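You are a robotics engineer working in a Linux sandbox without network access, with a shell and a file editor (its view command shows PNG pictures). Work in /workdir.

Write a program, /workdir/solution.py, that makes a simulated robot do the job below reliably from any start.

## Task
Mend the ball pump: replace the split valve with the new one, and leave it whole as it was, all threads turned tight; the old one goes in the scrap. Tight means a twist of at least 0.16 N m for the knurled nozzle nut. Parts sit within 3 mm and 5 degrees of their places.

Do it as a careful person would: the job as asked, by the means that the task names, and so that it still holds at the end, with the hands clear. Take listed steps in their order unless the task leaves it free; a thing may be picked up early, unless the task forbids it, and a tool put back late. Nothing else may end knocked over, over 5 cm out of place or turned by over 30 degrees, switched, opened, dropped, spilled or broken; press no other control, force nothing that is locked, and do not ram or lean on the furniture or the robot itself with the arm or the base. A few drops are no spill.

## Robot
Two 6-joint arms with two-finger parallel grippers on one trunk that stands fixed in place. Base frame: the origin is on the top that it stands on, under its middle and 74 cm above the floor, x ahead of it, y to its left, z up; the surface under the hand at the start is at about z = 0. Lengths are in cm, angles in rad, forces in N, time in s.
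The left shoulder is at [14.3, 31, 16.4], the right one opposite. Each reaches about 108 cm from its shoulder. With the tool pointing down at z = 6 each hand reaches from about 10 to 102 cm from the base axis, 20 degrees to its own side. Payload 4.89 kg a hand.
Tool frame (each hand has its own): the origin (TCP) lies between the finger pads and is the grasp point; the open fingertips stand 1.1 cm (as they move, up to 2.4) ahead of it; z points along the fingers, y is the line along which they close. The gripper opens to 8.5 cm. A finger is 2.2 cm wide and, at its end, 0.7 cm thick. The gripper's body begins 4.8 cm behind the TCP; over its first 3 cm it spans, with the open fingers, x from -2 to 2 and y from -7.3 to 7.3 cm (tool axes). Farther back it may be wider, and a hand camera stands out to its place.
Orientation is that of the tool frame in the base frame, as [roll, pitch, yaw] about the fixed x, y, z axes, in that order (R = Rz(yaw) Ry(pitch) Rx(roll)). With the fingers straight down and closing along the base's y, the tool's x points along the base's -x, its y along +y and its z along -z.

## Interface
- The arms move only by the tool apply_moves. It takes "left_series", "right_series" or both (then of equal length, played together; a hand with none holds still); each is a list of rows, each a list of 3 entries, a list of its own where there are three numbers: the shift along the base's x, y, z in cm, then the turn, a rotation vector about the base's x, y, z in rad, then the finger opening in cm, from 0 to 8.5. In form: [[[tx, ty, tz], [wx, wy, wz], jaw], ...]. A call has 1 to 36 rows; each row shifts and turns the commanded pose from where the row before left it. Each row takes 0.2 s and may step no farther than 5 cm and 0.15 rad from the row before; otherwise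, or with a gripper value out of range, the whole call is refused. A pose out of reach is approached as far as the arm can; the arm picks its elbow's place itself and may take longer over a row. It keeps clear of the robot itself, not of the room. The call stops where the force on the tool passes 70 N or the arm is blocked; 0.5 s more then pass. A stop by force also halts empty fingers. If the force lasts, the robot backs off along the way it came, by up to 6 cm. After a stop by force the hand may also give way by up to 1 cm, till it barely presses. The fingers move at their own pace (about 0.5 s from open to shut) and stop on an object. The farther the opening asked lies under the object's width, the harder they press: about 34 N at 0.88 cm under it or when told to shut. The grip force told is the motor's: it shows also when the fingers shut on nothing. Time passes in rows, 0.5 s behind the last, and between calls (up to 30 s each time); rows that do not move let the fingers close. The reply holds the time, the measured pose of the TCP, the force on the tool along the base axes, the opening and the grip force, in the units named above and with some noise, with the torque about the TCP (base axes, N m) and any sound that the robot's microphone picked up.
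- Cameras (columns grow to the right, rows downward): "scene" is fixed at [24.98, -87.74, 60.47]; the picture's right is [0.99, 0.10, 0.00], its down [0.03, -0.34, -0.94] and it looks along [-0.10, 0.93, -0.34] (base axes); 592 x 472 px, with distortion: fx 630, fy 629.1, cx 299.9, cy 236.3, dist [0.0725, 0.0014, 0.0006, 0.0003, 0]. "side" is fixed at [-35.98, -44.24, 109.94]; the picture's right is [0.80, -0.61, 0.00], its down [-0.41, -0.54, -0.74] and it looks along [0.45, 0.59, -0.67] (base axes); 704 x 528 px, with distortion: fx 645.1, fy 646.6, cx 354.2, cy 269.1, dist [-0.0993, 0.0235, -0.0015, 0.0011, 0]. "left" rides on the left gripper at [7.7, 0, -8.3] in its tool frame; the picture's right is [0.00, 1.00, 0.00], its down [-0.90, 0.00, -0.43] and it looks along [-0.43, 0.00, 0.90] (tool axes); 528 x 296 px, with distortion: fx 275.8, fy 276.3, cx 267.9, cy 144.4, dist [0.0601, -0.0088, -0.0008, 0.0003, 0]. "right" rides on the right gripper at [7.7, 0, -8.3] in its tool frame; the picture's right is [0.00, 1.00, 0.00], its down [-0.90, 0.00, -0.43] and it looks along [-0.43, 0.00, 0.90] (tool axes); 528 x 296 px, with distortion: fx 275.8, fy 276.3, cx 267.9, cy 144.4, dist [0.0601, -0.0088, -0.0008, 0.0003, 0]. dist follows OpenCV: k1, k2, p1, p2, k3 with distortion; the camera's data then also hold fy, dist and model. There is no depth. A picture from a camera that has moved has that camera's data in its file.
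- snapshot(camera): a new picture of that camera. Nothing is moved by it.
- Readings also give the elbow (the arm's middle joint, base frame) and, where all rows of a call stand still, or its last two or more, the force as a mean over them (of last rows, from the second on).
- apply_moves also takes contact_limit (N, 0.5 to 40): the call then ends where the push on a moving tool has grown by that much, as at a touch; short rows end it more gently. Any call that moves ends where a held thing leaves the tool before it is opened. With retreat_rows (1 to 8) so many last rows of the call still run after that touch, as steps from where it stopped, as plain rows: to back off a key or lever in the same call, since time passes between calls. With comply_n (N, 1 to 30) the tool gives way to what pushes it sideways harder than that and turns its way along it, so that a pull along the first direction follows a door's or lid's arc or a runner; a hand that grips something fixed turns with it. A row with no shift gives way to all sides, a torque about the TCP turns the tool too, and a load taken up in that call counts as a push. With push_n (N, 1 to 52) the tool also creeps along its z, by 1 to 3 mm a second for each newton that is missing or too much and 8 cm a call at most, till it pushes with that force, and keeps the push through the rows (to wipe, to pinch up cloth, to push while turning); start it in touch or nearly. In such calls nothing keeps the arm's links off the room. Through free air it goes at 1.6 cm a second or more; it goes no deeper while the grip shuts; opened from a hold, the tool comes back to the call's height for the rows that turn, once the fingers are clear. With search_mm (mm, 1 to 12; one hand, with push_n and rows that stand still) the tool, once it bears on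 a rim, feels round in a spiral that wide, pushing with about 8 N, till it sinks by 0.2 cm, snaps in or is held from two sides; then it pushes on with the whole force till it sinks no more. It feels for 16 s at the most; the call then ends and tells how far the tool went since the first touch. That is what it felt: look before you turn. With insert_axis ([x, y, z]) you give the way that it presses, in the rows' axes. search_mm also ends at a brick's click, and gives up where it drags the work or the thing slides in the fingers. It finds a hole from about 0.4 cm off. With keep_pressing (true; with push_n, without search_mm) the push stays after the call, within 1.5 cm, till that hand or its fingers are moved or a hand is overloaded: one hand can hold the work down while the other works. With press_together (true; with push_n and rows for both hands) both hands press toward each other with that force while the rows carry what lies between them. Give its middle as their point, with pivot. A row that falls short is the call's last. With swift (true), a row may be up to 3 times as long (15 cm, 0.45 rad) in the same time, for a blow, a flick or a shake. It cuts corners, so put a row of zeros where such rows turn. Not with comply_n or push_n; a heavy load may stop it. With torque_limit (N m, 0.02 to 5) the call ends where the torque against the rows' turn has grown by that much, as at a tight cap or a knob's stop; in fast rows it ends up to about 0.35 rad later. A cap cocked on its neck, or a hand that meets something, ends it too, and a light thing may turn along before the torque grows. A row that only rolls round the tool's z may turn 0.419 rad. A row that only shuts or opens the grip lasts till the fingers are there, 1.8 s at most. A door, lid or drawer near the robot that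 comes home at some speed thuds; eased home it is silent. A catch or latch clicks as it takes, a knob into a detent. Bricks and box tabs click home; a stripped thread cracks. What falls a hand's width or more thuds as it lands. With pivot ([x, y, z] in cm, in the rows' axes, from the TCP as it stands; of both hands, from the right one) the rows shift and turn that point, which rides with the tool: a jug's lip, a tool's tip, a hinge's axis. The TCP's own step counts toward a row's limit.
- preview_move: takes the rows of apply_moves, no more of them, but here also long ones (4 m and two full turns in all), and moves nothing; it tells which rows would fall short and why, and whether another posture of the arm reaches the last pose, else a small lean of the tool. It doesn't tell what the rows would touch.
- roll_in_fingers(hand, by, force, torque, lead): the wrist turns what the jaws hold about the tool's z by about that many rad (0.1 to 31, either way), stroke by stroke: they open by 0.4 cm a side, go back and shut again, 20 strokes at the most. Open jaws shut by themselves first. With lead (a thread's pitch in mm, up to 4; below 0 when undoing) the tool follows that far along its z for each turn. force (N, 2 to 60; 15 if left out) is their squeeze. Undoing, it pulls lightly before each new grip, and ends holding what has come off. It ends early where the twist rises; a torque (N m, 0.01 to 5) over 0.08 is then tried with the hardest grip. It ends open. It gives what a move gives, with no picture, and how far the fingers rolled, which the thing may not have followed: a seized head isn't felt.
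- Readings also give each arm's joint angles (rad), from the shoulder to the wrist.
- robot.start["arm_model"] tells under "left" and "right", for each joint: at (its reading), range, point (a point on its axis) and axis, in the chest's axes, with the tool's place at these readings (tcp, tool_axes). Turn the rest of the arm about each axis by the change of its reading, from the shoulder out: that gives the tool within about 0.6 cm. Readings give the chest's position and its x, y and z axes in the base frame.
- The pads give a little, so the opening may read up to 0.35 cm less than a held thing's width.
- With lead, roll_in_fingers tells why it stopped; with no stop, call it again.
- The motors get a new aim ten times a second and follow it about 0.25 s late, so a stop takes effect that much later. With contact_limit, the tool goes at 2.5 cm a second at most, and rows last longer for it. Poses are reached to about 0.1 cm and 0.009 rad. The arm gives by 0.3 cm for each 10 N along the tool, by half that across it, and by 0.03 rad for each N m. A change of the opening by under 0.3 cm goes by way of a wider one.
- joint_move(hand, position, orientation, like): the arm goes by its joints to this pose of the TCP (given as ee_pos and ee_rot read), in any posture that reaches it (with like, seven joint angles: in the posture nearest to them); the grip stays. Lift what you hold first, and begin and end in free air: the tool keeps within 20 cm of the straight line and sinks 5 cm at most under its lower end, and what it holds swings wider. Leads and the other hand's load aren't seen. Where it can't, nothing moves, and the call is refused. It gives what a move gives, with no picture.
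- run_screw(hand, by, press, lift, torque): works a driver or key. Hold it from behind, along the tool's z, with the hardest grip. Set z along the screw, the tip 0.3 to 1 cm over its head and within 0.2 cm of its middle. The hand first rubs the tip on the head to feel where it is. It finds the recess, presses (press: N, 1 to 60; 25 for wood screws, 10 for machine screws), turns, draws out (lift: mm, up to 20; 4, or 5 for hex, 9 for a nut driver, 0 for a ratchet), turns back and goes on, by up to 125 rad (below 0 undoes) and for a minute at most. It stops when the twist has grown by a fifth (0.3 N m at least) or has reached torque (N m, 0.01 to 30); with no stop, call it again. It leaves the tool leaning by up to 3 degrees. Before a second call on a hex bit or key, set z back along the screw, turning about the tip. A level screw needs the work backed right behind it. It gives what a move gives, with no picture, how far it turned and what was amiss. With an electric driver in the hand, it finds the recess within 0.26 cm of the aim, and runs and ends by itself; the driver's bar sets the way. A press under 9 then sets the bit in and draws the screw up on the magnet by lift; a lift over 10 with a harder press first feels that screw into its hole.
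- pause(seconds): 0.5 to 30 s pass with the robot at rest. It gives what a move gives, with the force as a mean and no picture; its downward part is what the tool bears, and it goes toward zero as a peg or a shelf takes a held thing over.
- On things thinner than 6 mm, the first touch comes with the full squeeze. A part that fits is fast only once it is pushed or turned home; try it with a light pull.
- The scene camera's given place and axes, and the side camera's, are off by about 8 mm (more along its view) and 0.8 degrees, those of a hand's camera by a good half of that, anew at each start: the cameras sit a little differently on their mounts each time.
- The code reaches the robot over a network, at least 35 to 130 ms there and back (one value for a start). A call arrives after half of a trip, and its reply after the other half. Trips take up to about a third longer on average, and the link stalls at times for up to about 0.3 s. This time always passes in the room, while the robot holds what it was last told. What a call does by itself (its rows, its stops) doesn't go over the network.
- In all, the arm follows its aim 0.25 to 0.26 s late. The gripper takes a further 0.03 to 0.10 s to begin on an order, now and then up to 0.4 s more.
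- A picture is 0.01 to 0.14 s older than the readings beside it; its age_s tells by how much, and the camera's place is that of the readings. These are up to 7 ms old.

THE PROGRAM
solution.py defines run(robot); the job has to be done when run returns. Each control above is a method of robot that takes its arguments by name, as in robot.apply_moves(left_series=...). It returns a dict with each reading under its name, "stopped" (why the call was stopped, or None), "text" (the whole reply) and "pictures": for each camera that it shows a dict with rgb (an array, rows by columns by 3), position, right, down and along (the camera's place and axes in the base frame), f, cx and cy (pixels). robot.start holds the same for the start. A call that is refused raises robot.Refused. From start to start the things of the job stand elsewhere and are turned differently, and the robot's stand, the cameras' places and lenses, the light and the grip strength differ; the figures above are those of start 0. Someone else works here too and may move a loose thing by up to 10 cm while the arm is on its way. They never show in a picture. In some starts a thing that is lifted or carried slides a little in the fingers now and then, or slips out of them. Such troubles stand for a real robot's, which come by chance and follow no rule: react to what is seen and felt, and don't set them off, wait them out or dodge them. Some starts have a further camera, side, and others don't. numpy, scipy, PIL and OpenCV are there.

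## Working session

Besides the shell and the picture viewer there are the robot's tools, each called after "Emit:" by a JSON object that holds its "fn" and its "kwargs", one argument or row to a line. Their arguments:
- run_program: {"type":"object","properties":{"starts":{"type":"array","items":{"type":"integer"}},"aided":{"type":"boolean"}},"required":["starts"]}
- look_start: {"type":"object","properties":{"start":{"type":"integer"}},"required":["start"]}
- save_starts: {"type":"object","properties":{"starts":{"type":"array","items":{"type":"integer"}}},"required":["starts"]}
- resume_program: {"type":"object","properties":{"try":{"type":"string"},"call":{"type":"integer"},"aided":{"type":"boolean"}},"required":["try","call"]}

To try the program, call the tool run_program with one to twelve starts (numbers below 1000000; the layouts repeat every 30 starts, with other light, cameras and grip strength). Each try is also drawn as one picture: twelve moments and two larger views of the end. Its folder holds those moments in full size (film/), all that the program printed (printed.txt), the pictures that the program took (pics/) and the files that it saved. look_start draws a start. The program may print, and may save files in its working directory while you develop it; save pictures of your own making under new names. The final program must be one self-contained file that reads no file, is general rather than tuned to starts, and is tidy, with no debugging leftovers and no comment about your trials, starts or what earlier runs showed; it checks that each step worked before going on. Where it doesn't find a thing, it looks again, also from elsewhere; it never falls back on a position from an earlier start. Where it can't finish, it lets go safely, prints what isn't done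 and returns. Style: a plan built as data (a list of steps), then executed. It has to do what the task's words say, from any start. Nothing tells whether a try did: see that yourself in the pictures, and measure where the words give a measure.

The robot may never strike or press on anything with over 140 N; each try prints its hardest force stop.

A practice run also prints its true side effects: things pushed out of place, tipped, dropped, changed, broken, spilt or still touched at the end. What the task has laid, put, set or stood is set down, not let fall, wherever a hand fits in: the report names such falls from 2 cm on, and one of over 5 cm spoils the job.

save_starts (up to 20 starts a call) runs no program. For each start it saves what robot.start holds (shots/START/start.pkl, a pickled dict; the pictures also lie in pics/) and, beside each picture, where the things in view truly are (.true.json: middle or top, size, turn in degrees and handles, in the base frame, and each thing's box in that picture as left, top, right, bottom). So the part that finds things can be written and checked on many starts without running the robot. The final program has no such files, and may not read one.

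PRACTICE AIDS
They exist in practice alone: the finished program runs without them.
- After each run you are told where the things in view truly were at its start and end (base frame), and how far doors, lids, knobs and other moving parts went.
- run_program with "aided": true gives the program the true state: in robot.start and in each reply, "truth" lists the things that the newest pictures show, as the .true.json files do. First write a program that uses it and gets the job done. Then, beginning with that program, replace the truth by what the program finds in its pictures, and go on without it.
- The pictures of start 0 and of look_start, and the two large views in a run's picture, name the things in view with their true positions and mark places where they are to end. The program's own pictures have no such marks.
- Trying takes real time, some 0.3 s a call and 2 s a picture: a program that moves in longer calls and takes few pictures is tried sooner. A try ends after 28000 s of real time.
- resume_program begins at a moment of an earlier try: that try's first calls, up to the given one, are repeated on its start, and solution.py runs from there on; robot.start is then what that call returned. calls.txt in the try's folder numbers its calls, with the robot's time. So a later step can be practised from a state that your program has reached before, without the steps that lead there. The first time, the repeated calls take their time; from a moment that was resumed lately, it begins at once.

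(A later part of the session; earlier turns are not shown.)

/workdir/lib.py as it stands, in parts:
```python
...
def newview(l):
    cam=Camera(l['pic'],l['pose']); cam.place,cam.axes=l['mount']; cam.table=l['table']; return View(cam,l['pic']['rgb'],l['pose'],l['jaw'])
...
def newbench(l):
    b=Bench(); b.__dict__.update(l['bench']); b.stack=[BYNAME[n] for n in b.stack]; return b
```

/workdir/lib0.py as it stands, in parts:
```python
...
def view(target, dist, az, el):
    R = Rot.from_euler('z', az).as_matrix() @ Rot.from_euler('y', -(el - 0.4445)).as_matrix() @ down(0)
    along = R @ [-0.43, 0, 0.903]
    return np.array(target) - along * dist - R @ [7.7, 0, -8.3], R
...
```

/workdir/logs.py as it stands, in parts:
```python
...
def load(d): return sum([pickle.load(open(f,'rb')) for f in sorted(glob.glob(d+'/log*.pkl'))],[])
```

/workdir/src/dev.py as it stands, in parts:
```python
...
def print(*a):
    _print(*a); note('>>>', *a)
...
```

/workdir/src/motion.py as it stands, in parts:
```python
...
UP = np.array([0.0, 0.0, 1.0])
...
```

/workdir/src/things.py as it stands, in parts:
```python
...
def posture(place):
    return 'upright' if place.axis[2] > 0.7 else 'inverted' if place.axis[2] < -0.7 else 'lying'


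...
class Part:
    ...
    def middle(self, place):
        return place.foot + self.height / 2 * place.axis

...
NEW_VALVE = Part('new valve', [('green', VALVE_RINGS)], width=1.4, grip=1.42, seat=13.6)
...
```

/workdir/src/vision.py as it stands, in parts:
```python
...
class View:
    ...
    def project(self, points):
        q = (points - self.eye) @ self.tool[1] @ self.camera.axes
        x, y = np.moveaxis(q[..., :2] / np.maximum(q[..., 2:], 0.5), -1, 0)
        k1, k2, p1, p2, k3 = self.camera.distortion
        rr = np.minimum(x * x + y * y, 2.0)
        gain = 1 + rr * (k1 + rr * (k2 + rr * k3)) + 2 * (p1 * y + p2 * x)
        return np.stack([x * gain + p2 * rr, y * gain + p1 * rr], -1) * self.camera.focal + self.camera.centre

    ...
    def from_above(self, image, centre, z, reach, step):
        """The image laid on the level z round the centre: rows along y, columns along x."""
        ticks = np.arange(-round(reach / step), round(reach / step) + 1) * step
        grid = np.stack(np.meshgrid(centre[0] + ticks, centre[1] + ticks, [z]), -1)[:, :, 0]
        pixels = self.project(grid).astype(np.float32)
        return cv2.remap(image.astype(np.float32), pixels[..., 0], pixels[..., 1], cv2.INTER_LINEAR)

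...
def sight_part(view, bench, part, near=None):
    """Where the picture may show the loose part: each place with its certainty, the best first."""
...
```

```bash
cd /workdir && head -c 29000 src/job.py
```

```text
# ---------------------------------------------------------------- grasps

Option = namedtuple('Option', 'cost stops jaw')  # the hand comes down onto the first stop, then goes on
HEADINGS = np.pi / 2 + np.arange(-12, 12) * np.pi / 12
LEANS = 0, 0.2, -0.2, 0.4, -0.4, 0.6, -0.6, 0.8, -0.8, -1.0
PAD_HALF_WIDTH, PAD_CLEARANCE = 1.1, 0.17
RIGHTING_LEAN = -0.87
SQUEEZE = 1.0
AT_EASE = np.array([38.0, -2.0, 42.0]), pointing_down(1.9, -0.1)


def grasp(part, place, heading, lean):
    """The tool pose that holds the part across its axis, the pads clear of what it rests on."""
    R = pointing_down(heading, lean)
    dip = PAD_HALF_WIDTH * abs(np.sin(lean))
    if posture(place) == 'lying':
        along = 1.0 if lean <= RIGHTING_LEAN + 0.15 else min(part.height / 2, 1.55)
        tip = at_height(place.foot + along * place.axis, place.foot[2] - part.radius + PAD_CLEARANCE + dip)
    else:
        tip = part.middle(place) + (part.grip - part.height / 2) * UP
        tip = tip + R[:, 0] * max(0, PAD_CLEARANCE + dip - part.grip) / (R[2, 0] if dip else 1)
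    return tip - FINGERTIP * R[:, 2], R


def ways_to_grasp(part, place):
    """Cost, place, heading and lean of the grasps. Those from which the part can be stood upright cost least."""
    if posture(place) == 'lying':
        ends = [place] if part in (NOZZLE, NUT) else [place, part.reversed(place)]
        righting = [(end, yaw_of(end.axis)) for end in ends]
        headings = yaw_of(place.axis) + np.array([0, np.pi])
    else:
        righting = [(place, heading) for heading in HEADINGS if posture(place) == 'inverted']
        headings = HEADINGS
    return ([(0, end, heading, RIGHTING_LEAN + more) for end, heading in righting for more in (0, 0.08)]
            + [(4 * bool(righting) + 3 * abs(lean), place, heading, lean) for heading in headings for lean in LEANS])


# ---------------------------------------------------------------- the work

class Work:
    """The right hand with its camera, and what it can do at the bench."""

    def __init__(self, robot):
        self.robot, self.bench = robot, Bench()
        self.hand, self.left = Hand(robot, 'right'), Hand(robot, 'left')
        self.camera = None
        self.overviews = []
        self.held = None          # the part in the fingers
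        self.hold = None          # its place in the tool's frame
        self.parked = self.surveyed = self.scrapped = self.tight = self.finished = False

    # ---- moving

    def held_place(self, pose):
        p, R = pose
        return Place(p + R @ self.hold.foot, R @ self.hold.axis)

    def room(self, pose, jaw, blocks):
        """How clear the gripper and arm are of these obstacles and of the table."""
        body = body_balls(*pose, jaw)
        return min(gap(body, blocks), (body[:, 2] - body[:, 3]).min() + 1, 3 * gap(finger_balls(*pose, jaw), blocks))

    def route(self, goal):
        """The poses on the way to the goal: up, across at the lowest clear height, and down."""
        start, blocks = self.hand.aim, self.bench.obstacles()

        def leg(a, b, step=3.0):
            still = np.abs(b[0] - a[0]).sum() + np.abs(b[1] - a[1]).sum() < 0.01
            return [] if still else [within_reach(pose) for pose in poses_along(a, b, step, eased=True)]

        def crossing(height):
            return [(at_height(p, height), R) for p, R in (start, goal)]

        def is_clear(pose):
            if self.held:
                foot, axis = self.held_place(pose)
                balls = np.array([[*(foot + h * axis), self.held.radius] for h in (0.5, self.held.height - 0.5)])
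                if gap(balls, blocks) < 1.2 or balls[:, 2].min() < 3:
                    return False
            return self.room(pose, self.hand.jaw, blocks) > 1.2

        lowest = max(start[0][2], goal[0][2])
        heights = [lowest] + [z for z in (8, 11, 15, 20, 25, 29, 34, 40) if z > lowest]
        height = next((z for z in heights if all(map(is_clear, leg(*crossing(z), 2)))), heights[-1])
        over_start, over_goal = crossing(height)
        return leg(start, over_start) + leg(over_start, over_goal) + leg(over_goal, goal)

    def go(self, goal):
        self.confirm(self.hand.follow(self.route(goal)))

    def rise(self, height):
        self.move(*within_reach(raised(self.hand.aim, height)), step=1.5)

    def move(self, p, R=None, **options):
        self.confirm(self.hand.move(p, R, **options))

    def touch_down(self, z, limit=3):
        """Sinks gently to the height z at the most. Tells whether something stopped it."""
        self.hand.move(at_height(self.hand.aim[0], z), step=0.15, contact_limit=limit)
        self.confirm()
        return bool(self.hand.stopped)

    def confirm(self, arrived=True):
        """Makes sure that the held part is still there and that the hand got where it was sent."""
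        if self.held and ('left the tool' in self.hand.stopped or self.hand.reading('width') < self.held.width - 0.45):
            part, self.held = self.held, None
            raise Setback(f'the {part.name} has slipped out of the fingers')
        if not arrived:
            raise Setback(f'the hand did not get where it was sent ({self.hand.stopped or "out of reach"})')

    def room_for(self, option, blocks):
        """The least clearance on the option's way; the count ends as soon as there is none."""
        stops, least = option.stops, np.inf
        poses = [within_reach(raised(stops[0], z)) for z in (9, 6, 3)] + [stops[0]]
        poses += [pose for a, b in zip(stops, stops[1:]) for pose in poses_along(a, b, 2.7)]
        for pose in reversed(poses):
            if abs(wrist_roll(*pose)) > ROLL_LIMIT or np.linalg.norm(arm_span(*pose)) > STRETCH_LIMIT + 0.1:
                return 0
            least = min(least, self.room(pose, option.jaw, blocks))
            if least < 0:
                break
        return least

    def choose(self, options, but=None):
        """The index of the option with the best mix of low cost and clearance that the arm can reach."""
        blocks, ranked = self.bench.obstacles(but), []
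        for index in np.argsort([option.cost for option in options], kind='stable'):
            option = options[index]
            if sum(merit < option.cost - 2.5 for merit, _ in ranked) >= 12:
                break
            room = self.room_for(option, blocks)
            if room > 0.25:
                ranked.append((option.cost - min(room, 2.5) + 0.12 * abs(wrist_roll(*option.stops[0])), index))
        for _, index in sorted(ranked)[:15]:
            stops = options[index].stops
            poses = self.route(stops[0]) + [pose for a, b in zip(stops, stops[1:]) for pose in poses_along(a, b)]
            if self.hand.can_follow(poses):
                return index
        raise Setback('there is no room for the hand')

    # ---- looking

    def look(self):
        picture = self.robot.snapshot(camera='right')['pictures']['right']
        self.camera = self.camera or Camera(picture, self.hand.pose)
        return View(self.camera, picture['rgb'], self.hand.pose, float(self.hand.reading('width')))

    def look_at(self, target, distance, slant, heading=None, but=None):
        """A picture of the target from about this distance, slant from the vertical and heading."""
        if not self.held:
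            self.hand.jaw = 6.0
        options, blocks = [], self.bench.obstacles(but)
        for facing, more, steeper in product(HEADINGS[::2], (0, 7, 16), (0, 0.25, -0.3)):
            p, R = self.camera.pose_to_see(target, distance + more, facing, slant - steeper)
            cost = 0.25 * more + 8 * abs(steeper)
            if heading is not None:
                cost += 3 * abs((facing - heading + np.pi) % (2 * np.pi) - np.pi)
            sight = unit(p + R @ self.camera.place - target)
            if distance > 25 or gap(np.array([[*(target + k * sight), 0] for k in range(4, distance)]), blocks) > 0:
                options.append(Option(cost, [(p, R)], self.hand.jaw))
        self.go(options[self.choose(options, but)].stops[0])
        return self.look()

    def inspect(self):
        """Sees what is on the pump and how high it sits."""
        bench = self.bench
        valve = [part for part in bench.stack if part in (OLD_VALVE, NEW_VALVE)]
        stacks = [valve + [NOZZLE, NUT], [OLD_VALVE], [NEW_VALVE], valve + [NOZZLE], []]
        for heading in (np.pi / 2, np.pi, 0):
            known, bench.stack = bench.stack, valve + [NOZZLE, NUT]
            try:
                view = self.look_at(at_height(bench.pump, 16), 19, 0.7, heading)
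            finally:
                bench.stack = known
            for stack in stacks:
                pump, lift, certainty = sight_pump(view, bench, stack)
                if certainty > 0.5 and -0.5 < lift < 2.6 and apart(pump, bench.plate[0]) < 1.5:
                    bench.pump, bench.stack, bench.lift = pump, stack, lift
                    bench.loose = {part: place for part, place in bench.loose.items() if part not in stack}
                    return
        raise Setback('the top of the pump does not look as it should')

    def sweep(self):
        """Pictures of the whole table, one after another, from several sides."""
        middle = self.bench.plate[0]
        for x, y, heading in ((0, -10, 0), (0, 4, np.pi), (0, -8, np.pi / 2), (-8, 8, np.pi), (8, 14, 0),
                              (0, 12, -np.pi / 2), (4, -28, 0), (22, -22, np.pi / 2), (14, 0, 0), (-14, -8, np.pi / 2)):
            try:
                yield self.look_at(middle + [x, y, 0], 40, 0.35, heading)
            except Setback:
                continue

    def look_closely(self, part, spot):
        """The part's place, if it is near the spot and two pictures from different sides agree on it."""
        heading, before, misses = None, None, 0
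        for _ in range(5):
            view = self.look_at(at_height(spot, 1.2), 21, 0.37, heading, but=part)
            heading = yaw_of(-view.tool[1][:, 0])
            heading += 1.3 if wrist_roll(*view.tool) > 0 else -1.3
            certainty, place = next(iter(sight_part(view, self.bench, part, spot)), (0, None))
            if certainty > 0.45:
                if before and apart(part.middle(place), spot) < 0.7 and abs(place.axis @ before.axis) > 0.9:
                    return place
                before, spot = place, part.middle(place)
            else:
                misses += 1
                if misses == 2:
                    break
        return None

    def find(self, part):
        """Looks for a loose part where it was last seen, then all over the table."""
        last = self.bench.loose.pop(part, None)

        def leads():
            if last:
                yield part.middle(last)
            for view in self.sweep():
                yield from [part.middle(place) for certainty, place in sight_part(view, self.bench, part)[:2]
                            if certainty > 0.25]

        for spot in leads():
            place = self.look_closely(part, spot)
            if place:
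                if last and part is not NOZZLE and place.axis @ last.axis < -0.7:
                    place = part.reversed(place)  # its ends look alike, and it has not been turned over
                self.bench.loose[part] = place
                return place
        raise Setback(f'the {part.name} is nowhere to be seen')

    def find_tray(self):
        def views():
            if self.bench.tray:
                yield self.look_at(self.bench.tray[0], 33, 0.2)
            yield from self.sweep()

        for view in views():
            tray = find_tray(view, self.bench, self.held_outline(view))
            if tray:
                self.bench.tray = tray
                return
        raise Setback('the scrap tray is nowhere to be seen')

    def held_outline(self, view):
        return [self.held.outline(self.held_place(view.tool))] if self.held else []

    def check_hold(self):
        """Takes a picture and sees how far the held part has slid along the fingers."""
        view = self.look()
        place, along = self.held_place(view.tool), view.tool[1][:, 2]

        def model(x):
            return self.held.solids(Place(place.foot + x[0] * along, place.axis), view.eye)

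        canvas = Canvas(view, model([0]), 1.3)
        slide = canvas.fit(model, [0], [0.4])
        if canvas.agreement(model(slide)) > 0.25 and abs(slide[0]) < 1.8:
            self.hold = Place(self.hold.foot + slide[0] * UP, self.hold.axis)
        return view

    # ---- handling

    def close_on(self, part, place):
        self.hand.set_jaw(part.width - SQUEEZE)
        width = self.hand.reading('width')
        if not part.width - 0.35 < width < 2 * part.radius + 0.3:
            raise Setback(f'the fingers have not closed on the {part.name}')
        p, R = self.hand.pose
        self.held, self.hold = part, Place((place.foot - p) @ R * [1, 0, 1], unit(place.axis @ R * [1, 0, 1]))

    def let_go(self):
        """Opens the fingers a little and lifts them clear."""
        width = 2 * self.held.radius if self.held else self.hand.reading('width')
        self.held = None
        self.hand.set_jaw(width + 1.0)
        self.rise(6)

    def reach_on_pump(self, part):
        """Brings the open fingers round the uppermost part on the pump. Returns that part's place."""
        bench = self.bench
        place = bench.mounted(part)
        self.hand.jaw = 2 * part.radius + 1.8
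        poses = [grasp(part, place, heading, 0) for heading in HEADINGS]
        index = self.choose([Option(0, [pose], self.hand.jaw) for pose in poses], part)
        self.go(raised(poses[index], 4.5))
        pump, _, certainty = sight_pump(self.look(), bench, bench.stack)
        if certainty < 0.4:
            raise Setback(f'the {part.name} is not seen on the pump')
        bench.pump = pump
        place = bench.mounted(part)
        pose = grasp(part, place, HEADINGS[index], 0)
        self.move(*raised(pose, 2.2))
        self.move(*pose, step=0.4, contact_limit=8)
        return place

    def unscrew(self):
        """Turns the nut off its thread and takes it. The pump is loose in its holder: it must not rise too."""
        hand, turned = self.hand, 0.0
        place = Place(at_height(self.bench.pump, NUT.seat + NUT.rest), UP)
        p, R = grasp(NUT, place, yaw_of(-hand.aim[1][:, 0]), 0)
        for _ in range(6):
            turned += hand.roll(by=-12, force=30)
            if turned < THREAD_ANGLE + 4:
                continue
            self.move(p, R)
            hand.set_jaw(NUT.width - SQUEEZE)
            self.move(p + 0.8 * UP, step=0.3)
            if nozzle_lift(self.look(), self.bench) < 0.3:
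                self.close_on(NUT, Place(place.foot + 0.8 * UP, UP))
                return
            self.move(p, step=0.2)
            hand.set_jaw(NUT.width + 1.8)
        raise Setback('the nut does not come off')

    def take_off(self, part):
        place = self.reach_on_pump(part)
        if part is NUT and self.bench.seated(NUT):
            self.unscrew()
        else:
            self.close_on(part, place)
        self.bench.stack.remove(part)
        self.bench.lift = 0.0
        self.rise(self.pump_top() + 1.5 - self.held.outline(self.held_place(self.hand.aim))[:, 2].min())

    def pump_top(self):
        return max([NECK_TOP] + [part.seat + part.height for part in self.bench.stack])

    def pick_up(self, part):
        """Takes a loose part, after a last look from close by."""
        for _ in range(4):
            ways, options = [], []
            for (cost, *way), margin in product(ways_to_grasp(part, self.find(part)), (1.8, 0.8)):
                pose = grasp(part, *way)
                ways.append(way)
                options.append(Option(cost + 1.8 - margin, [backed(pose, 8), pose], 2 * part.radius + margin))
            index = self.choose(options, part)
            (place, heading, lean), self.hand.jaw = ways[index], options[index].jaw
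            self.go(options[index].stops[0])
            for distance in (3.2, 1.6):
                place = check_place(self.look(), self.bench, part, place)
                if not place:
                    break
                self.bench.loose[part] = place
                if posture(place) == 'lying':
                    heading += (yaw_of(place.axis) - heading + np.pi / 2) % np.pi - np.pi / 2
                pose = grasp(part, place, heading, lean)
                self.move(*backed(pose, distance))
            else:
                self.hand.move(*pose, step=0.4, contact_limit=8)
                if self.hand.miss(pose) < 0.7:
                    self.close_on(part, place)
                    del self.bench.loose[part]
                    self.rise(0.5)
                    self.move(*backed(self.hand.aim, 7.5))
                    return
            self.move(*options[index].stops[0])
        raise Setback(f'the {part.name} is not where the fingers would close')

    def upright_lean(self):
        """The lean of the tool at which the held part is upright."""
        return float(np.arctan2(-self.hold.axis[0], -self.hold.axis[2]))

    def placing(self, foot, heading, lean):
        R = pointing_down(heading, lean)
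        return foot - R @ self.hold.foot, R

    def resting(self, spot, heading, lean):
        """The tool pose at which the held part touches down, its middle over the spot."""
        R = pointing_down(heading, lean)
        place = self.held_place((np.zeros(3), R))
        return spot - at_height(self.held.middle(place), self.held.outline(place)[:, 2].min()), R

    def free_spots(self):
        """Spots of bare table, first those that are roomy and on the arm's side of the pump."""
        bench, step, reach = self.bench, 0.5, 30
        bare = sum(view.from_above(view.likeness('table') * ~view.hidden, bench.plate[0], 0, reach, step) > 0.5
                   for view in self.overviews) >= 2
        bare = cv2.morphologyEx(bare.astype(np.uint8), cv2.MORPH_CLOSE, np.ones((3, 3)))
        margin = cv2.distanceTransform(bare, cv2.DIST_L2, 3)[::4, ::4] * step
        ticks = np.arange(-reach, reach + 1, 4 * step)
        spots = np.array([bench.plate[0] + [x, y, 0] for y in ticks for x in ticks])
        low = np.min([block.distance(spots + UP) for block in bench.obstacles()], axis=0)
        high = np.min([block.distance(spots + 9 * UP) for block in bench.tall_things()], axis=0)
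        low = np.minimum(low, margin.ravel())
        handy = bench.plate[0] + 13 * unit(RIGHT_FOOT - bench.plate[0])
        merit = np.minimum(low, 7) + np.minimum(high, 11) - 0.25 * np.linalg.norm(spots - handy, axis=1)
        return spots[[k for k in np.argsort(-merit) if low[k] > 3]]

    def lower(self, p, R):
        """Sets the held part down, and lets go once it is felt to stand."""
        self.move(p + 1.6 * UP, R)
        if not self.touch_down(p[2] - 1.2):
            raise Setback(f'the {self.held.name} meets nothing to stand on')
        self.bench.loose[self.held] = self.held_place(self.hand.pose)
        self.let_go()

    def set_down(self):
        """Stands the held part on the table. If the grasp doesn't allow that, leaves it ready to be stood up."""
        part, taken = self.held, []
        lean = self.upright_lean()
        swing = next(swing for swing in (0, np.pi / 2 + part.droop, np.pi) if abs(lean) - swing < 0.95)
        lean -= np.sign(lean) * swing
        for _ in range(4):
            spots = [spot for spot in self.free_spots() if all(apart(spot, other) > 5 for other in taken)][:48:4]
            options = []
            for (rank, spot), heading in product(enumerate(spots), HEADINGS):
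                pose = self.resting(spot, heading, lean)
                place = self.held_place(pose)
                facing = yaw_of(place.axis) if posture(place) == 'lying' else heading
                then = [grasp(part, place, facing, RIGHTING_LEAN)] if swing else []
                options.append(Option(0.15 * rank, [pose] + then, 2 * part.radius + 1.8))
            index = self.choose(options)
            spot, heading = spots[index // len(HEADINGS)], HEADINGS[index % len(HEADINGS)]
            self.go(raised(options[index].stops[0], 6))
            view = self.check_hold()
            if is_bare(view, spot, self.held_outline(view)):
                self.lower(*self.resting(spot, heading, lean))
                return
            taken.append(spot)
        raise Setback('there is no free spot on the table')

    def fetch(self, part, lean_limit=0.25):
        """Gets the part into the hand, held from above along its axis."""
        if part in self.bench.stack:
            self.take_off(part)
            return
        for _ in range(6):
            self.pick_up(part)
            if abs(self.upright_lean()) < lean_limit:
                return
            self.set_down()
        raise Setback(f'the {part.name} cannot be stood upright')

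    # ---- the steps

    def park(self):
        """Swings the left arm round behind its base, out of the right one's way."""
        hand, left = self.hand, self.left
        hand.move(at_height(hand.aim[0], 42))
        self.move(*AT_EASE)

        def arm_at(pan, lift, elbow):
            return [pan, lift, 0, elbow, lift + elbow, np.pi / 2, joints[6]]

        joints = left.reading('joint angles')
        if joints[0] < -1.2:
            left.follow([(at_height(left.aim[0], z), left.aim[1]) for z in np.linspace(left.aim[0][2], 47, 5)[1:]])
            joints = left.reading('joint angles')
            way = [arm_at(-1.9, joints[1], joints[3]), arm_at(-2.88, 0, 1.25)]
        else:
            pan = max(joints[0], -0.4)
            way = [arm_at(pan, joints[1], joints[3]), arm_at(pan, -0.3, 0.85),
                   arm_at(2.6, -0.3, 0.85), arm_at(2.6, 0.15, 0.9)]
        left.sweep_joints(way)
        self.parked = abs(left.reading('joint angles')[0] - way[-1][0]) < 0.25

    def survey(self):
        """Finds the pump, calibrates the camera on its plate, and finds the other things."""
        bench = self.bench = Bench()
        self.hand.jaw = WIDE_OPEN
        for x, y in ((20, 18), (22, -6), (38, 12), (26, 34)):
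            self.go((np.array([x, y, 40.0]), pointing_down(0, -0.4)))
            view = self.look()
            bench.plate = find_plate(view, bench)
            if bench.plate:
                break
        else:
            raise Setback('the pump is nowhere to be seen')
        bench.pump, bench.stack = bench.plate[0], [OLD_VALVE, NOZZLE, NUT]
        sightings = []

        def take_in(view):
            middle, yaw = bench.plate
            sightings.append((view, find_screws(view, middle, yaw + np.arange(-3, 4) * 0.02, 2.0)[2]))

        take_in(view)
        for distance, slant, heading in ((42, 0.3, 0), (43, 0.45, np.pi / 2), (42, 0.3, np.pi), (42, 0.15, 4.2)):
            self.go(self.camera.pose_to_see(bench.pump, distance, heading, slant))
            take_in(self.look())
        bench.plate = calibrate(self.camera, sightings, *bench.plate)[:2]
        bench.pump, self.overviews = bench.plate[0], [view for view, _ in sightings]
        bench.leaflet = find_leaflet(points_in_space(self.overviews), bench.pump)
        for slant, heading in ((0.5, np.pi), (0.6, np.pi / 2), (0.5, 0)):
            take_in(self.look_at(bench.pump, 30, slant, heading))
        *plate, miss = calibrate(self.camera, sightings, *bench.plate)
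        bench.plate, bench.pump = tuple(plate), plate[0]
        if miss > 0.5 or sum(np.isfinite(screws[:, 0]).sum() for _, screws in sightings) < 16:
            raise Setback('the pictures of the plate do not agree')
        self.inspect()
        bench.tray = next(filter(None, (find_tray(view, bench) for view in self.overviews)), None)
        if not bench.tray:
            self.find_tray()
        seen = [sighting for view in self.overviews[:4] for sighting in sight_part(view, bench, NEW_VALVE)]
        if seen:
            bench.loose[NEW_VALVE] = max(seen, key=lambda sighting: sighting[0])[1]
        self.find(NEW_VALVE)
        self.surveyed = True

    def set_aside(self, part):
        if part not in self.bench.stack:
            self.find(part)
            return
        self.take_off(part)
        self.set_down()
        self.inspect()

    def scrap(self, part):
        bench = self.bench
        self.find_tray()
        self.scrapped = part not in bench.stack and self.in_scrap(part)
        if self.scrapped:
            return
        self.fetch(part, lean_limit=0.45)
        for _ in range(3):
            middle, yaw = bench.tray
            spots = [at_height(middle + turn(yaw * UP) @ [x, y, 0], TRAY_FLOOR)
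                     for x in (0, -2.2, 2.2) for y in (0, -1.2, 1.2)]
            ways = list(product(spots, HEADINGS, self.upright_lean() + np.array([0, 0.2, -0.2])))
            options = [Option(3 * abs(lean - self.upright_lean()) + 0.25 * apart(spot, middle),
                              [self.resting(spot, heading, lean)], part.width + 1.6) for spot, heading, lean in ways]
            way = ways[self.choose(options)]
            self.go(raised(self.resting(*way), 10))
            view = self.check_hold()
            tray = find_tray(view, bench, self.held_outline(view))
            if tray and apart(tray[0], middle) < 0.9 and abs(np.sin(tray[1] - yaw)) < 0.15:
                self.lower(*self.resting(*way))
                self.scrapped = self.in_scrap(part)
                self.inspect()
                return
            self.find_tray()
        raise Setback('the scrap tray is not where it was')

    def in_scrap(self, part):
        return self.bench.floor(part.middle(self.find(part))) == TRAY_FLOOR

    def seat(self, part):
        """Puts the part on the pump and sees that it has gone home."""
        bench, hand = self.bench, self.hand
        if part in bench.stack:
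            self.set_aside(part)
        self.fetch(part)
        lean = self.upright_lean()
        over = at_height(bench.pump, self.pump_top() + 3)
        options = [Option(0, [self.placing(foot, heading, lean) for foot in (over, at_height(over, part.seat))],
                          2 * part.radius + 1.0) for heading in HEADINGS]
        heading = HEADINGS[self.choose(options)]
        self.go(self.placing(over, heading, lean))
        for _ in range(3):
            view = self.check_hold()
            pump, _, certainty = sight_pump(view, bench, bench.stack, self.held_outline(view))
            if certainty < 0.3:
                raise Setback('the top of the pump is not seen')
            bench.pump = pump
            p, R = self.placing(at_height(pump, part.seat + part.rest), heading, lean)
            self.move(self.placing(at_height(pump, self.pump_top() + 0.6), heading, lean)[0], R, step=1)
            self.touch_down(p[2] - 0.9)
            for _ in range(2):
                if hand.pose[0][2] > p[2] + 0.45:
                    hand.feel_in(6, 4)
                    self.confirm()
            if hand.pose[0][2] < p[2] + (1.0 if part is NUT else 0.45):
                self.let_go()
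                self.inspect()
                return
            self.move(at_height(hand.aim[0], p[2] + over[2] - part.seat - part.rest), step=1)
            self.go(self.placing(over, heading, lean))
        raise Setback(f'the {part.name} does not go home')

    def tighten(self, part):
        hand = self.hand
        self.reach_on_pump(part)
        hand.set_jaw(part.width - SQUEEZE)
        self.touch_down(hand.aim[0][2] - 0.6)
        for _ in range(4):
            hand.roll(by=12, lead=PITCH_MM, force=30, torque=TIGHT_TWIST)
            if hand.stopped:
                break
        firm = 'torque asked for' in hand.stopped
        self.let_go()
        self.inspect()
        self.tight = firm and part in self.bench.stack and self.bench.lift < part.rest / 3
        if firm and not self.tight:
            self.set_aside(part)

    def finish(self):
        """Sees that the split valve is still in the scrap, and takes the hand away."""
        self.find_tray()
        self.scrapped = self.in_scrap(OLD_VALVE)
        self.go(AT_EASE)
        self.finished = self.scrapped

    def recover(self):
        """After a setback: frees the hand and sees what is on the pump."""
        if self.held:
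            self.rise(7)
            self.set_down()
        else:
            self.let_go()
        if self.surveyed:
            self.inspect()


# ---------------------------------------------------------------- the plan

Step = namedtuple('Step', 'task action arguments done')


def is_off(part):
    """While the split valve is in the pump, the part has to be off it and found."""
    return lambda work: OLD_VALVE not in work.bench.stack or part in work.bench.loose


PLAN = [
    Step('move the left arm out of the way', Work.park, [], lambda work: work.parked),
    Step('find the pump, the new valve and the scrap tray', Work.survey, [], lambda work: work.surveyed),
    Step('unscrew the nut and set it aside', Work.set_aside, [NUT], is_o
```

```bash
cd /workdir && tail -c +28700 src/job.py; echo -----; cat src/dev.py; echo -----; cat drop.py; echo ----; cat lib.py; echo ----; cat ed.py; cat show.py; ls; ls runs | tail -30
```

```text
part in work.bench.loose


PLAN = [
    Step('move the left arm out of the way', Work.park, [], lambda work: work.parked),
    Step('find the pump, the new valve and the scrap tray', Work.survey, [], lambda work: work.surveyed),
    Step('unscrew the nut and set it aside', Work.set_aside, [NUT], is_off(NUT)),
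    Step('lift the nozzle off and set it aside', Work.set_aside, [NOZZLE], is_off(NOZZLE)),
    Step('put the split valve in the scrap', Work.scrap, [OLD_VALVE], lambda work: work.scrapped),
    Step('put the new valve in', Work.seat, [NEW_VALVE], lambda work: work.bench.seated(NEW_VALVE)),
    Step('put the nozzle back', Work.seat, [NOZZLE], lambda work: work.bench.seated(NOZZLE)),
    Step('put the nut back', Work.seat, [NUT], lambda work: work.bench.seated(NUT)),
    Step('turn the nut tight', Work.tighten, [NUT], lambda work: work.tight),
    Step('check the scrap and take the hand away', Work.finish, [], lambda work: work.finished),
]
ATTEMPTS = 6


def run(robot):
    work, attempts, upset = Work(robot), Counter(), False
    while True:
        if upset:
            try:
                work.recover()
            except (Setback, robot.Refused) as setback:
                print(f'Setback: {setback}.')
        remaining = [step for step in PLAN if not step.done(work)]
        if not remaining or attempts[remaining[0].task] == ATTEMPTS:
            break
        step, upset = remaining[0], False
        attempts[step.task] += 1
        try:
            step.action(work, *step.arguments)
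        except (Setback, robot.Refused) as setback:
            print(f'Setback: {setback}.')
            upset = True
    if remaining:
        print('Not done: ' + '; '.join(step.task for step in remaining) + '.')
    else:
        print('The pump is mended and the split valve is in the scrap.')
-----


# ================= development only
import pickle as _pickle, time as _time, traceback as _tb
np.set_printoptions(precision=2, suppress=True, linewidth=200)
_out = open('out.txt', 'w'); _LOG = []; _W = []; _print = print
def note(*a):
    _print('%6.1f' % (_W[0].hand.reply['clock'] if _W else 0), *a, file=_out, flush=True)
def print(*a):
    _print(*a); note('>>>', *a)
def _short(x):
    if isinstance(x, Part): return x.name
    if isinstance(x, Place): return 'Place(%s %s)' % (x.foot, x.axis)
    if isinstance(x, float): return '%.2f' % x
    if isinstance(x, (list, tuple)): return '[' + ', '.join(_short(q) for q in x[:4]) + ']'
    if isinstance(x, np.ndarray) and x.size > 6: return '#'
    if isinstance(x, (View, Bench, Camera)): return ''
    return str(x)
_depth = [0]
def _wrap(name, f, skip=0, enter=False):
    def g(*a, **k):
        if enter: note('  ' * _depth[0] + name, *[_short(x) for x in a[skip:]])
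        _depth[0] += 1; t = _time.process_time()
        try: r = f(*a, **k)
        finally: _depth[0] -= 1
        if not enter: note('  ' * _depth[0] + name, *[_short(x) for x in a[skip:]], '->', _short(r), '(%.1fs)' % (_time.process_time() - t))
        return r
    return g
for _n in ('find_plate', 'find_tray', 'find_leaflet', 'check_place', 'sight_part', 'sight_pump', 'nozzle_lift', 'is_bare', 'calibrate'):
    globals()[_n] = _wrap(_n, globals()[_n], 1)
for _n in ('inspect', 'find', 'pick_up', 'set_down', 'take_off', 'unscrew', 'recover', 'lower', 'let_go'):
    setattr(Work, _n, _wrap(_n, getattr(Work, _n), 1, True))
PLAN[:] = [s._replace(action=_wrap('STEP ' + s.task, s.action, 9, True)) for s in PLAN]
def _patch(cls, name, after):
    f = getattr(cls, name)
    def g(self, *a, **k):
        r = f(self, *a, **k); after(self, r, *a, **k); return r
    setattr(cls, name, g)
_TN = {'split valve': 'split valve', 'new valve': 'valve', 'nozzle': 'pump nozzle', 'nozzle nut': 'knurled nozzle nut'}
def _look(self):
    reply = self.robot.snapshot(camera='right'); picture = reply['pictures']['right']
    self.camera = self.camera or Camera(picture, self.hand.pose)
    b = self.bench; self.truth = {t['name']: t for t in reply.get('truth') or []}
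    _LOG.append(dict(tag=__import__('sys')._getframe(1).f_code.co_name + '<' + __import__('sys')._getframe(2).f_code.co_name, pic=picture, truth=reply.get('truth'), pose=self.hand.pose,
                     jaw=float(self.hand.reading('width')), held=self.held and self.held.name, hold=self.hold and tuple(self.hold), mount=(self.camera.place, self.camera.axes), table=self.camera.table,
                     bench=dict(plate=b.plate, pump=b.pump, stack=[p.name for p in b.stack], tray=b.tray, leaflet=b.leaflet)))
    note('  ' * _depth[0] + 'PIC', len(_LOG) - 1, _LOG[-1]['tag'], self.hand.pose[0], *['| %s %s t%d' % (n, self.truth[t]['centre'], self.truth[t]['tilt']) for n, t in _TN.items() if t in self.truth and self.truth[t]['centre'][2] < 12])
    return View(self.camera, picture['rgb'], self.hand.pose, float(self.hand.reading('width')))
Work.look = _look
def _hold(self, r, *a):
    t = self.truth.get(_TN[self.held.name]); p, R = self.hand.pose
    note('  ' * _depth[0] + 'hold', self.held.name, self.hold.foot, 'lean %.2f' % self.upright_lean(), 'w', self.hand.reading('width'), 'err', (self.held.middle(self.held_place((p, R))) - t['centre']) @ R if t else '')
_patch(Work, 'check_hold', _hold); _patch(Work, 'close_on', _hold)
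_patch(Work, '__init__', lambda self, r, *a: _W.append(self))
_patch(Work, 'touch_down', lambda self, r, z, *a: note('  ' * _depth[0] + 'touch', r, self.hand.pose[0], 'foot', self.held_place(self.hand.pose).foot))
_patch(Work, 'choose', lambda self, r, o, but=None, *a: note('  ' * _depth[0] + 'choose cost %.2f heading %.2f lean %.2f jaw %.1f room %.1f' % (o[r].cost, yaw_of(o[r].stops[0][1][:, 1]) - np.pi / 2, np.arcsin(-o[r].stops[0][1][2, 0]), o[r].jaw, self.room_for(o[r], self.bench.obstacles(but)))))
_patch(Hand, 'feel_in', lambda self, r, *a: note('  ' * _depth[0] + 'feel', self.pose[0], self.stopped[30:130]))
_patch(Hand, 'roll', lambda self, r, **k: note('  ' * _depth[0] + 'roll', self.reply.get('fingers rolled'), self.pose[0], self.reading('width'), self.stopped))
_patch(Hand, 'follow', lambda self, r, *a, **k: None if r or k.get('contact_limit') or k.get('push_n') else note('FOLLOW FAILED', self.side, self.pose[0], self.stopped, self.reply['text'][-300:].replace('\n', ' ')))
_run = run
def run(robot):
    t = _time.time()
    try: globals().get('experiment', _run)(robot)
    except Exception:
        print(_tb.format_exc()[-900:])
    finally:
        [_pickle.dump(_LOG[k:k + 70], open('log%s.pkl' % (k // 70 or ''), 'wb')) for k in range(0, len(_LOG), 70)]; note('real', _time.time() - t)
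-----
_go = Work.go; _dropped = []; _rng = []
def _dropping_go(self, goal):
    if not _rng: _rng.append(np.random.default_rng(int(self.robot.start['pictures']['right']['rgb'].sum()) + DROP_SEED))
    rng = _rng[0]
    if self.held and self.held not in _dropped and len(_dropped) < 2 and rng.random() < DROP_P[self.held.name]:
        _dropped.append(self.held); poses = [self.hand.aim] + self.route(goal)[:36]
        k = int(rng.integers(1, len(poses) - 1)); rows = as_rows(poses[:k + 4], self.hand.jaw)
        for r in rows[k:]: r[2] = self.held.width + 2
        note('DROP', self.held.name, poses[k][0]); self.hand.reply = self.robot.apply_moves(right_series=rows); self.hand.aim = self.hand.pose
        self.hand.set_jaw(self.hand.jaw); self.confirm(); part, self.held = self.held, None
        raise Setback('test drop')
    _go(self, goal)
Work.go = _dropping_go
DROP_SEED = 0; DROP_P = {'nozzle nut': 0.35, 'nozzle': 0.4, 'split valve': 0.25, 'new valve': 0.5}
----
for _f in ('motion','things','vision','job'): exec(compile(open(f'/workdir/src/{_f}.py').read(),_f,'exec'))
from logs import *
from mont import montage
import time
REF=pickle.load(open('/workdir/ref2.pkl','rb'))
PART={'nut':NUT,'nozzle':NOZZLE,'old':OLD_VALVE,'new':NEW_VALVE}
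def mkview(cam,l): return View(cam,l['pic']['rgb'],l['pose'],l['jaw'])
def calib(L,idx=(1,2,3,4,5,7)):
    cam=Camera(L[1]['pic'],L[1]['pose']); c=np.array(L[1]['known']['pump nozzle']['centre'])+[0.5,-0.5,0]; S=[]
    for i in idx:
        v=mkview(cam,L[i]); cc,yaw,px=find_screws(v,c,np.pi/2+np.arange(-0.06,0.061,0.02),2.0); S.append((v,px))
    return cam,calibrate(cam,S,c,np.pi/2),S
def overlay(v,solids,k=4,pad=14):
    P=np.vstack([v.project(s.points) for s in solids]); a=np.maximum(P.min(0)-pad,0).astype(int); b=np.minimum(P.max(0)+pad,[528,296]).astype(int)
    im=(255*(v.rgb[a[1]:b[1],a[0]:b[0],::-1]/255.)**0.6).astype(np.uint8); im[v.hidden[a[1]:b[1],a[0]:b[0]],0]=160
    k=max(1,300//max(im.shape[:2])); im=cv2.resize(im,None,fx=k,fy=k,interpolation=cv2.INTER_CUBIC)
    for s in solids:
        if s.material!='hole': cv2.polylines(im,[cv2.convexHull((((v.project(s.points)-a+0.5)*k-0.5)*16).astype(np.int32))],True,(0,255,255),1,cv2.LINE_AA,4)
    return im
M0=Rotation.from_matrix(np.array([[0,-0.9027,-0.4303],[1,0,0],[0,-0.4303,0.9027]])).as_matrix()
def refcam(d,L):
    cam=Camera(L[1]['pic'],L[1]['pose']); x=REF[d]; cam.place=np.array([7.7,0,-8.3])+M0@x[:3]; cam.axes=M0@turn(x[3:6]); return cam
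def newview(l):
    cam=Camera(l['pic'],l['pose']); cam.place,cam.axes=l['mount']; cam.table=l['table']; return View(cam,l['pic']['rgb'],l['pose'],l['jaw'])
BYNAME={p.name:p for p in PART.values()}
def newbench(l):
    b=Bench(); b.__dict__.update(l['bench']); b.stack=[BYNAME[n] for n in b.stack]; return b
----
T,V,J,M,D='src/things.py','src/vision.py','src/job.py','src/motion.py','src/dev.py'
def sub(path,a,b):
    s=open(path).read(); assert s.count(a)==1,(path,s.count(a),a); open(path,'w').write(s.replace(a,b))
def between(path,a,b,new):
    s=open(path).read(); i=s.index(a); j=s.index(b,i); open(path,'w').write(s[:i]+new+s[j:])
import sys,pickle,cv2
from mont import montage
from logs import load
L=load(sys.argv[1])
cols=int(sys.argv[2]); w=int(sys.argv[3])
idx=[int(a) for a in sys.argv[4:]] or range(len(L))
montage([L[i]['pic']['rgb'][:,:,::-1].copy() for i in idx],cols,'v/a.png',w or None,[f"{i} {L[i]['tag']}" for i in idx])
ba.py
build.sh
cols.pkl
cols.py
crop.py
drop.py
e1.py
e2.py
e3.py
e4.py
e5.py
e6.py
e7.py
e8.py
e9.py
ed.py
geo.py
lib.py
lib0.py
logs.py
mont.py
pics
prof.py
ref.pkl
ref.py
ref2.pkl
ref2.py
runs
shots
show.py
solution.py
src
src_v1
start0
t.py
t1.py
t2.py
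t3.py
t4.py
t5.py
t6.py
t7.py
t8.py
t9.py
tab.py
v
013_start17
013_start18
013_start2
013_start5
013_start7
013_start9
014_start0
014_start17
014_start4
015_start0
016_start0
016_start19
016_start20
016_start21
016_start22
016_start23
016_start24
016_start25
016_start26
016_start27
016_start28
016_start29
017_start0
017_start18
017_start20
017_start21
017_start22
017_start25
017_start3
017_start8
```

```bash
cd /workdir && cat logs.py mont.py; cat > t10.py <<'E'
from lib import *
import glob
ims=[];labs=[]
for d in sorted(glob.glob('runs/016_*')+glob.glob('runs/017_*')+glob.glob('runs/013_*')):
    try: L=load(d)
    except Exception as e: print(d,e); continue
    n=0
    for i,l in enumerate(L):
        t={q['name']:q for q in l['truth'] or []}.get('valve')
        if not t or 'mount' not in l: continue
        if 'pick_up' in l['tag'] or 'look_closely' in l['tag'] or 'find' in l['tag']:
            v=newview(l); c=np.array(t['centre']); dist=np.linalg.norm(v.eye-c)
            px=v.project(c)
            if dist<24 and 150<px[0]<380 and (t['tilt']<20 or t['tilt']>160):
                n+=1
    print(d,n,len(L))
E
python3 t10.py
```

```text
import pickle,glob,numpy as np
np.set_printoptions(precision=2,suppress=True,linewidth=200)
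DIRS=sorted(glob.glob('/workdir/runs/01[23]_*'))
NAME={'nut':'knurled nozzle nut','nozzle':'pump nozzle','old':'split valve','new':'valve'}
def load(d): return sum([pickle.load(open(f,'rb')) for f in sorted(glob.glob(d+'/log*.pkl'))],[])
import sys,cv2,numpy as np
def montage(files,cols,out,w=None,labels=None):
    ims=[cv2.imread(f) if isinstance(f,str) else f for f in files]
    if w: ims=[cv2.resize(i,(w,int(i.shape[0]*w/i.shape[1])),interpolation=cv2.INTER_AREA if w<i.shape[1] else cv2.INTER_CUBIC) for i in ims]
    H=max(i.shape[0] for i in ims);W=max(i.shape[1] for i in ims)
    rows=(len(ims)+cols-1)//cols
    M=np.zeros((rows*H,cols*W,3),np.uint8)
    for k,i in enumerate(ims):
        y,x=(k//cols)*H,(k%cols)*W
        M[y:y+i.shape[0],x:x+i.shape[1]]=i
        if labels: cv2.putText(M,str(labels[k]),(x+3,y+14),0,0.5,(0,255,255),1)
    cv2.imwrite(out,M)
if __name__=='__main__':
    montage(sys.argv[4:],int(sys.argv[2]),sys.argv[1],int(sys.argv[3]) or None,[f.split('/')[-1][:-4] for f in sys.argv[4:]])
runs/013_start1 0 73
runs/013_start10 0 73
runs/013_start12 0 73
runs/013_start13 0 73
runs/013_start15 0 25
runs/013_start16 0 73
runs/013_start17 0 57
runs/013_start18 0 73
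runs/013_start2 0 73
runs/013_start5 0 73
runs/013_start7 0 73
runs/013_start9 0 73
runs/016_start0 1 38
runs/016_start19 4 41
runs/016_start20 0 0
runs/016_start21 7 61
runs/016_start22 2 32
runs/016_start23 0 0
runs/016_start24 7 51
runs/016_start25 0 31
runs/016_start26 4 57
runs/016_start27 5 41
runs/016_start28 4 41
runs/016_start29 5 57
runs/017_start0 5 51
runs/017_start18 2 83
runs/017_start20 7 65
runs/017_start21 11 64
runs/017_start22 8 67
runs/017_start25 8 58
runs/017_start3 6 52
runs/017_start8 80 199
```

```bash
cd /workdir && cat > t10.py <<'E'
from lib import *
import glob
S=[]
for d in sorted(glob.glob('runs/016_*')+glob.glob('runs/017_*')):
    try: L=load(d)
    except Exception as e: print(d,e); continue
    n=0
    for i,l in enumerate(L):
        t={q['name']:q for q in l['truth'] or []}.get('valve')
        if not t or 'mount' not in l: continue
        if 'pick_up' in l['tag'] or 'look_closely' in l['tag'] or 'find' in l['tag']:
            v=newview(l); c=np.array(t['centre']); dist=np.linalg.norm(v.eye-c)
            px=v.project(c)
            if dist<24 and 150<px[0]<380 and (t['tilt']<20 or t['tilt']>160) and c[2]<3:
                n+=1
                if n<=12: S.append((d,i,l,t))
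pickle.dump(S,open('valve_views.pkl','wb'))
ims=[];labs=[]
for d,i,l,t in S:
    v=newview(l); c=np.array(t['centre'])
    im=np.dstack([v.from_above(v.rgb[...,k],c,c[2]+1.2,1.2,0.02) for k in (2,1,0)])
    im=(255*(im/im.max())**0.8).astype(np.uint8)
    ims.append(im); labs.append('%s %d d%.0f t%d'%(d[-2:],i,np.linalg.norm(v.eye-c),t['tilt']))
import mont
def M(ims,labs,cols):
    H,W=ims[0].shape[:2]; rows=(len(ims)+cols-1)//cols; A=np.zeros((rows*H,cols*W,3),np.uint8)
    for k,i in enumerate(ims):
        y,x=k//cols*H,k%cols*W; A[y:y+H,x:x+W]=i; cv2.putText(A,labs[k],(x+1,y+10),0,0.38,(0,0,255),1)
    cv2.imwrite('v/a.png',A)
M(ims,labs,12); print(len(S))
E
python3 t10.py
```

```text
94/workdir/t10.py:22: RuntimeWarning: invalid value encountered in divide
  im=(255*(im/im.max())**0.8).astype(np.uint8)
/workdir/t10.py:22: RuntimeWarning: invalid value encountered in cast
  im=(255*(im/im.max())**0.8).astype(np.uint8)
```

View /workdir/v/a.png

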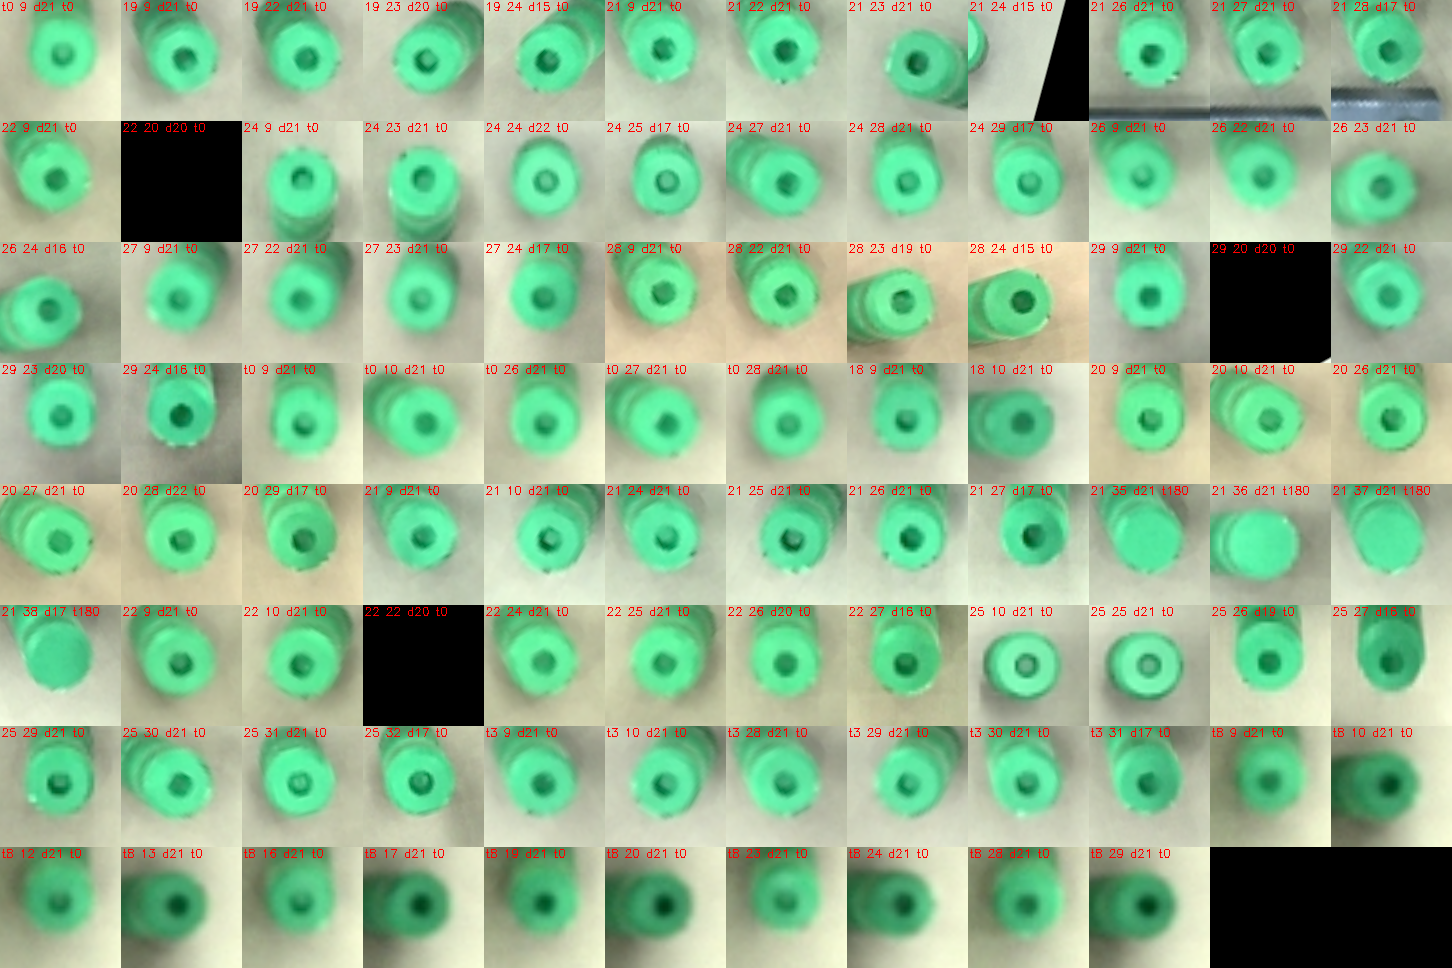

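```bash
cd /workdir && cat > t11.py <<'E'
from lib import *
S=pickle.load(open('valve_views.pkl','rb'))
def dimple(view, part, place):
    """How much darker the middle of the upper end is than its rim."""
    top = part.middle(place) + part.height / 2 * UP
    face = np.log(view.from_above(view.rgb.mean(axis=2), top, top[2], 0.6, 0.04) + 4)
    ticks = np.arange(-15, 16) * 0.04
    best=-1
    for x,y in product((-0.12,-0.06,0,0.06,0.12),repeat=2):
        r = np.hypot(*np.meshgrid(ticks-x, ticks-y))
        best=max(best,np.median(face[(r>0.33)&(r<0.47)])-face[r<0.24].mean())
    return best
for d,i,l,t in S:
    v=newview(l); b=newbench(l); c=np.array(t['centre'])
    s=sight_part(v,b,NEW_VALVE,c)
    if not s: print(d,i,'none'); continue
    cert,pl=s[0]
    print(d[-11:],i,'t',t['tilt'],'cert %.2f'%cert,posture(pl),'dimple %.3f'%dimple(v,NEW_VALVE,pl))
E
python3 t11.py | sort -k9 -n | awk 'NR<=22 || NR%8==0'
```

```text
runs/016_start22 20 none
runs/016_start29 20 none
runs/017_start22 22 none
017_start21 35 t 180 cert 0.88 upright dimple 0.013
017_start21 37 t 180 cert 0.86 upright dimple 0.013
017_start21 36 t 180 cert 0.89 upright dimple 0.024
017_start21 38 t 180 cert 0.87 upright dimple 0.026
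016_start26 9 t 0 cert 0.79 upright dimple 0.314
016_start27 23 t 0 cert 0.79 upright dimple 0.358
016_start27 9 t 0 cert 0.78 upright dimple 0.383
/016_start0 9 t 0 cert 0.78 upright dimple 0.389
/017_start0 28 t 0 cert 0.82 upright dimple 0.402
/017_start8 12 t 0 cert 0.76 upright dimple 0.402
/017_start8 23 t 0 cert 0.75 upright dimple 0.404
/017_start8 16 t 0 cert 0.78 upright dimple 0.405
016_start24 25 t 0 cert 0.87 upright dimple 0.407
016_start24 29 t 0 cert 0.88 upright dimple 0.416
016_start27 22 t 0 cert 0.77 upright dimple 0.417
016_start26 22 t 0 cert 0.79 upright dimple 0.427
017_start20 10 t 0 cert 0.87 upright dimple 0.428
017_start20 27 t 0 cert 0.88 upright dimple 0.430
016_start24 24 t 0 cert 0.86 upright dimple 0.432
017_start21 24 t 0 cert 0.84 upright dimple 0.438
017_start22 24 t 0 cert 0.86 upright dimple 0.462
016_start27 24 t 0 cert 0.82 upright dimple 0.476
017_start25 27 t 0 cert 0.86 upright dimple 0.512
016_start24 27 t 0 cert 0.88 upright dimple 0.539
016_start19 23 t 0 cert 0.83 upright dimple 0.569
016_start19 9 t 0 cert 0.84 upright dimple 0.597
017_start21 25 t 0 cert 0.82 upright dimple 0.658
/017_start8 29 t 0 cert 0.77 upright dimple 0.734
```

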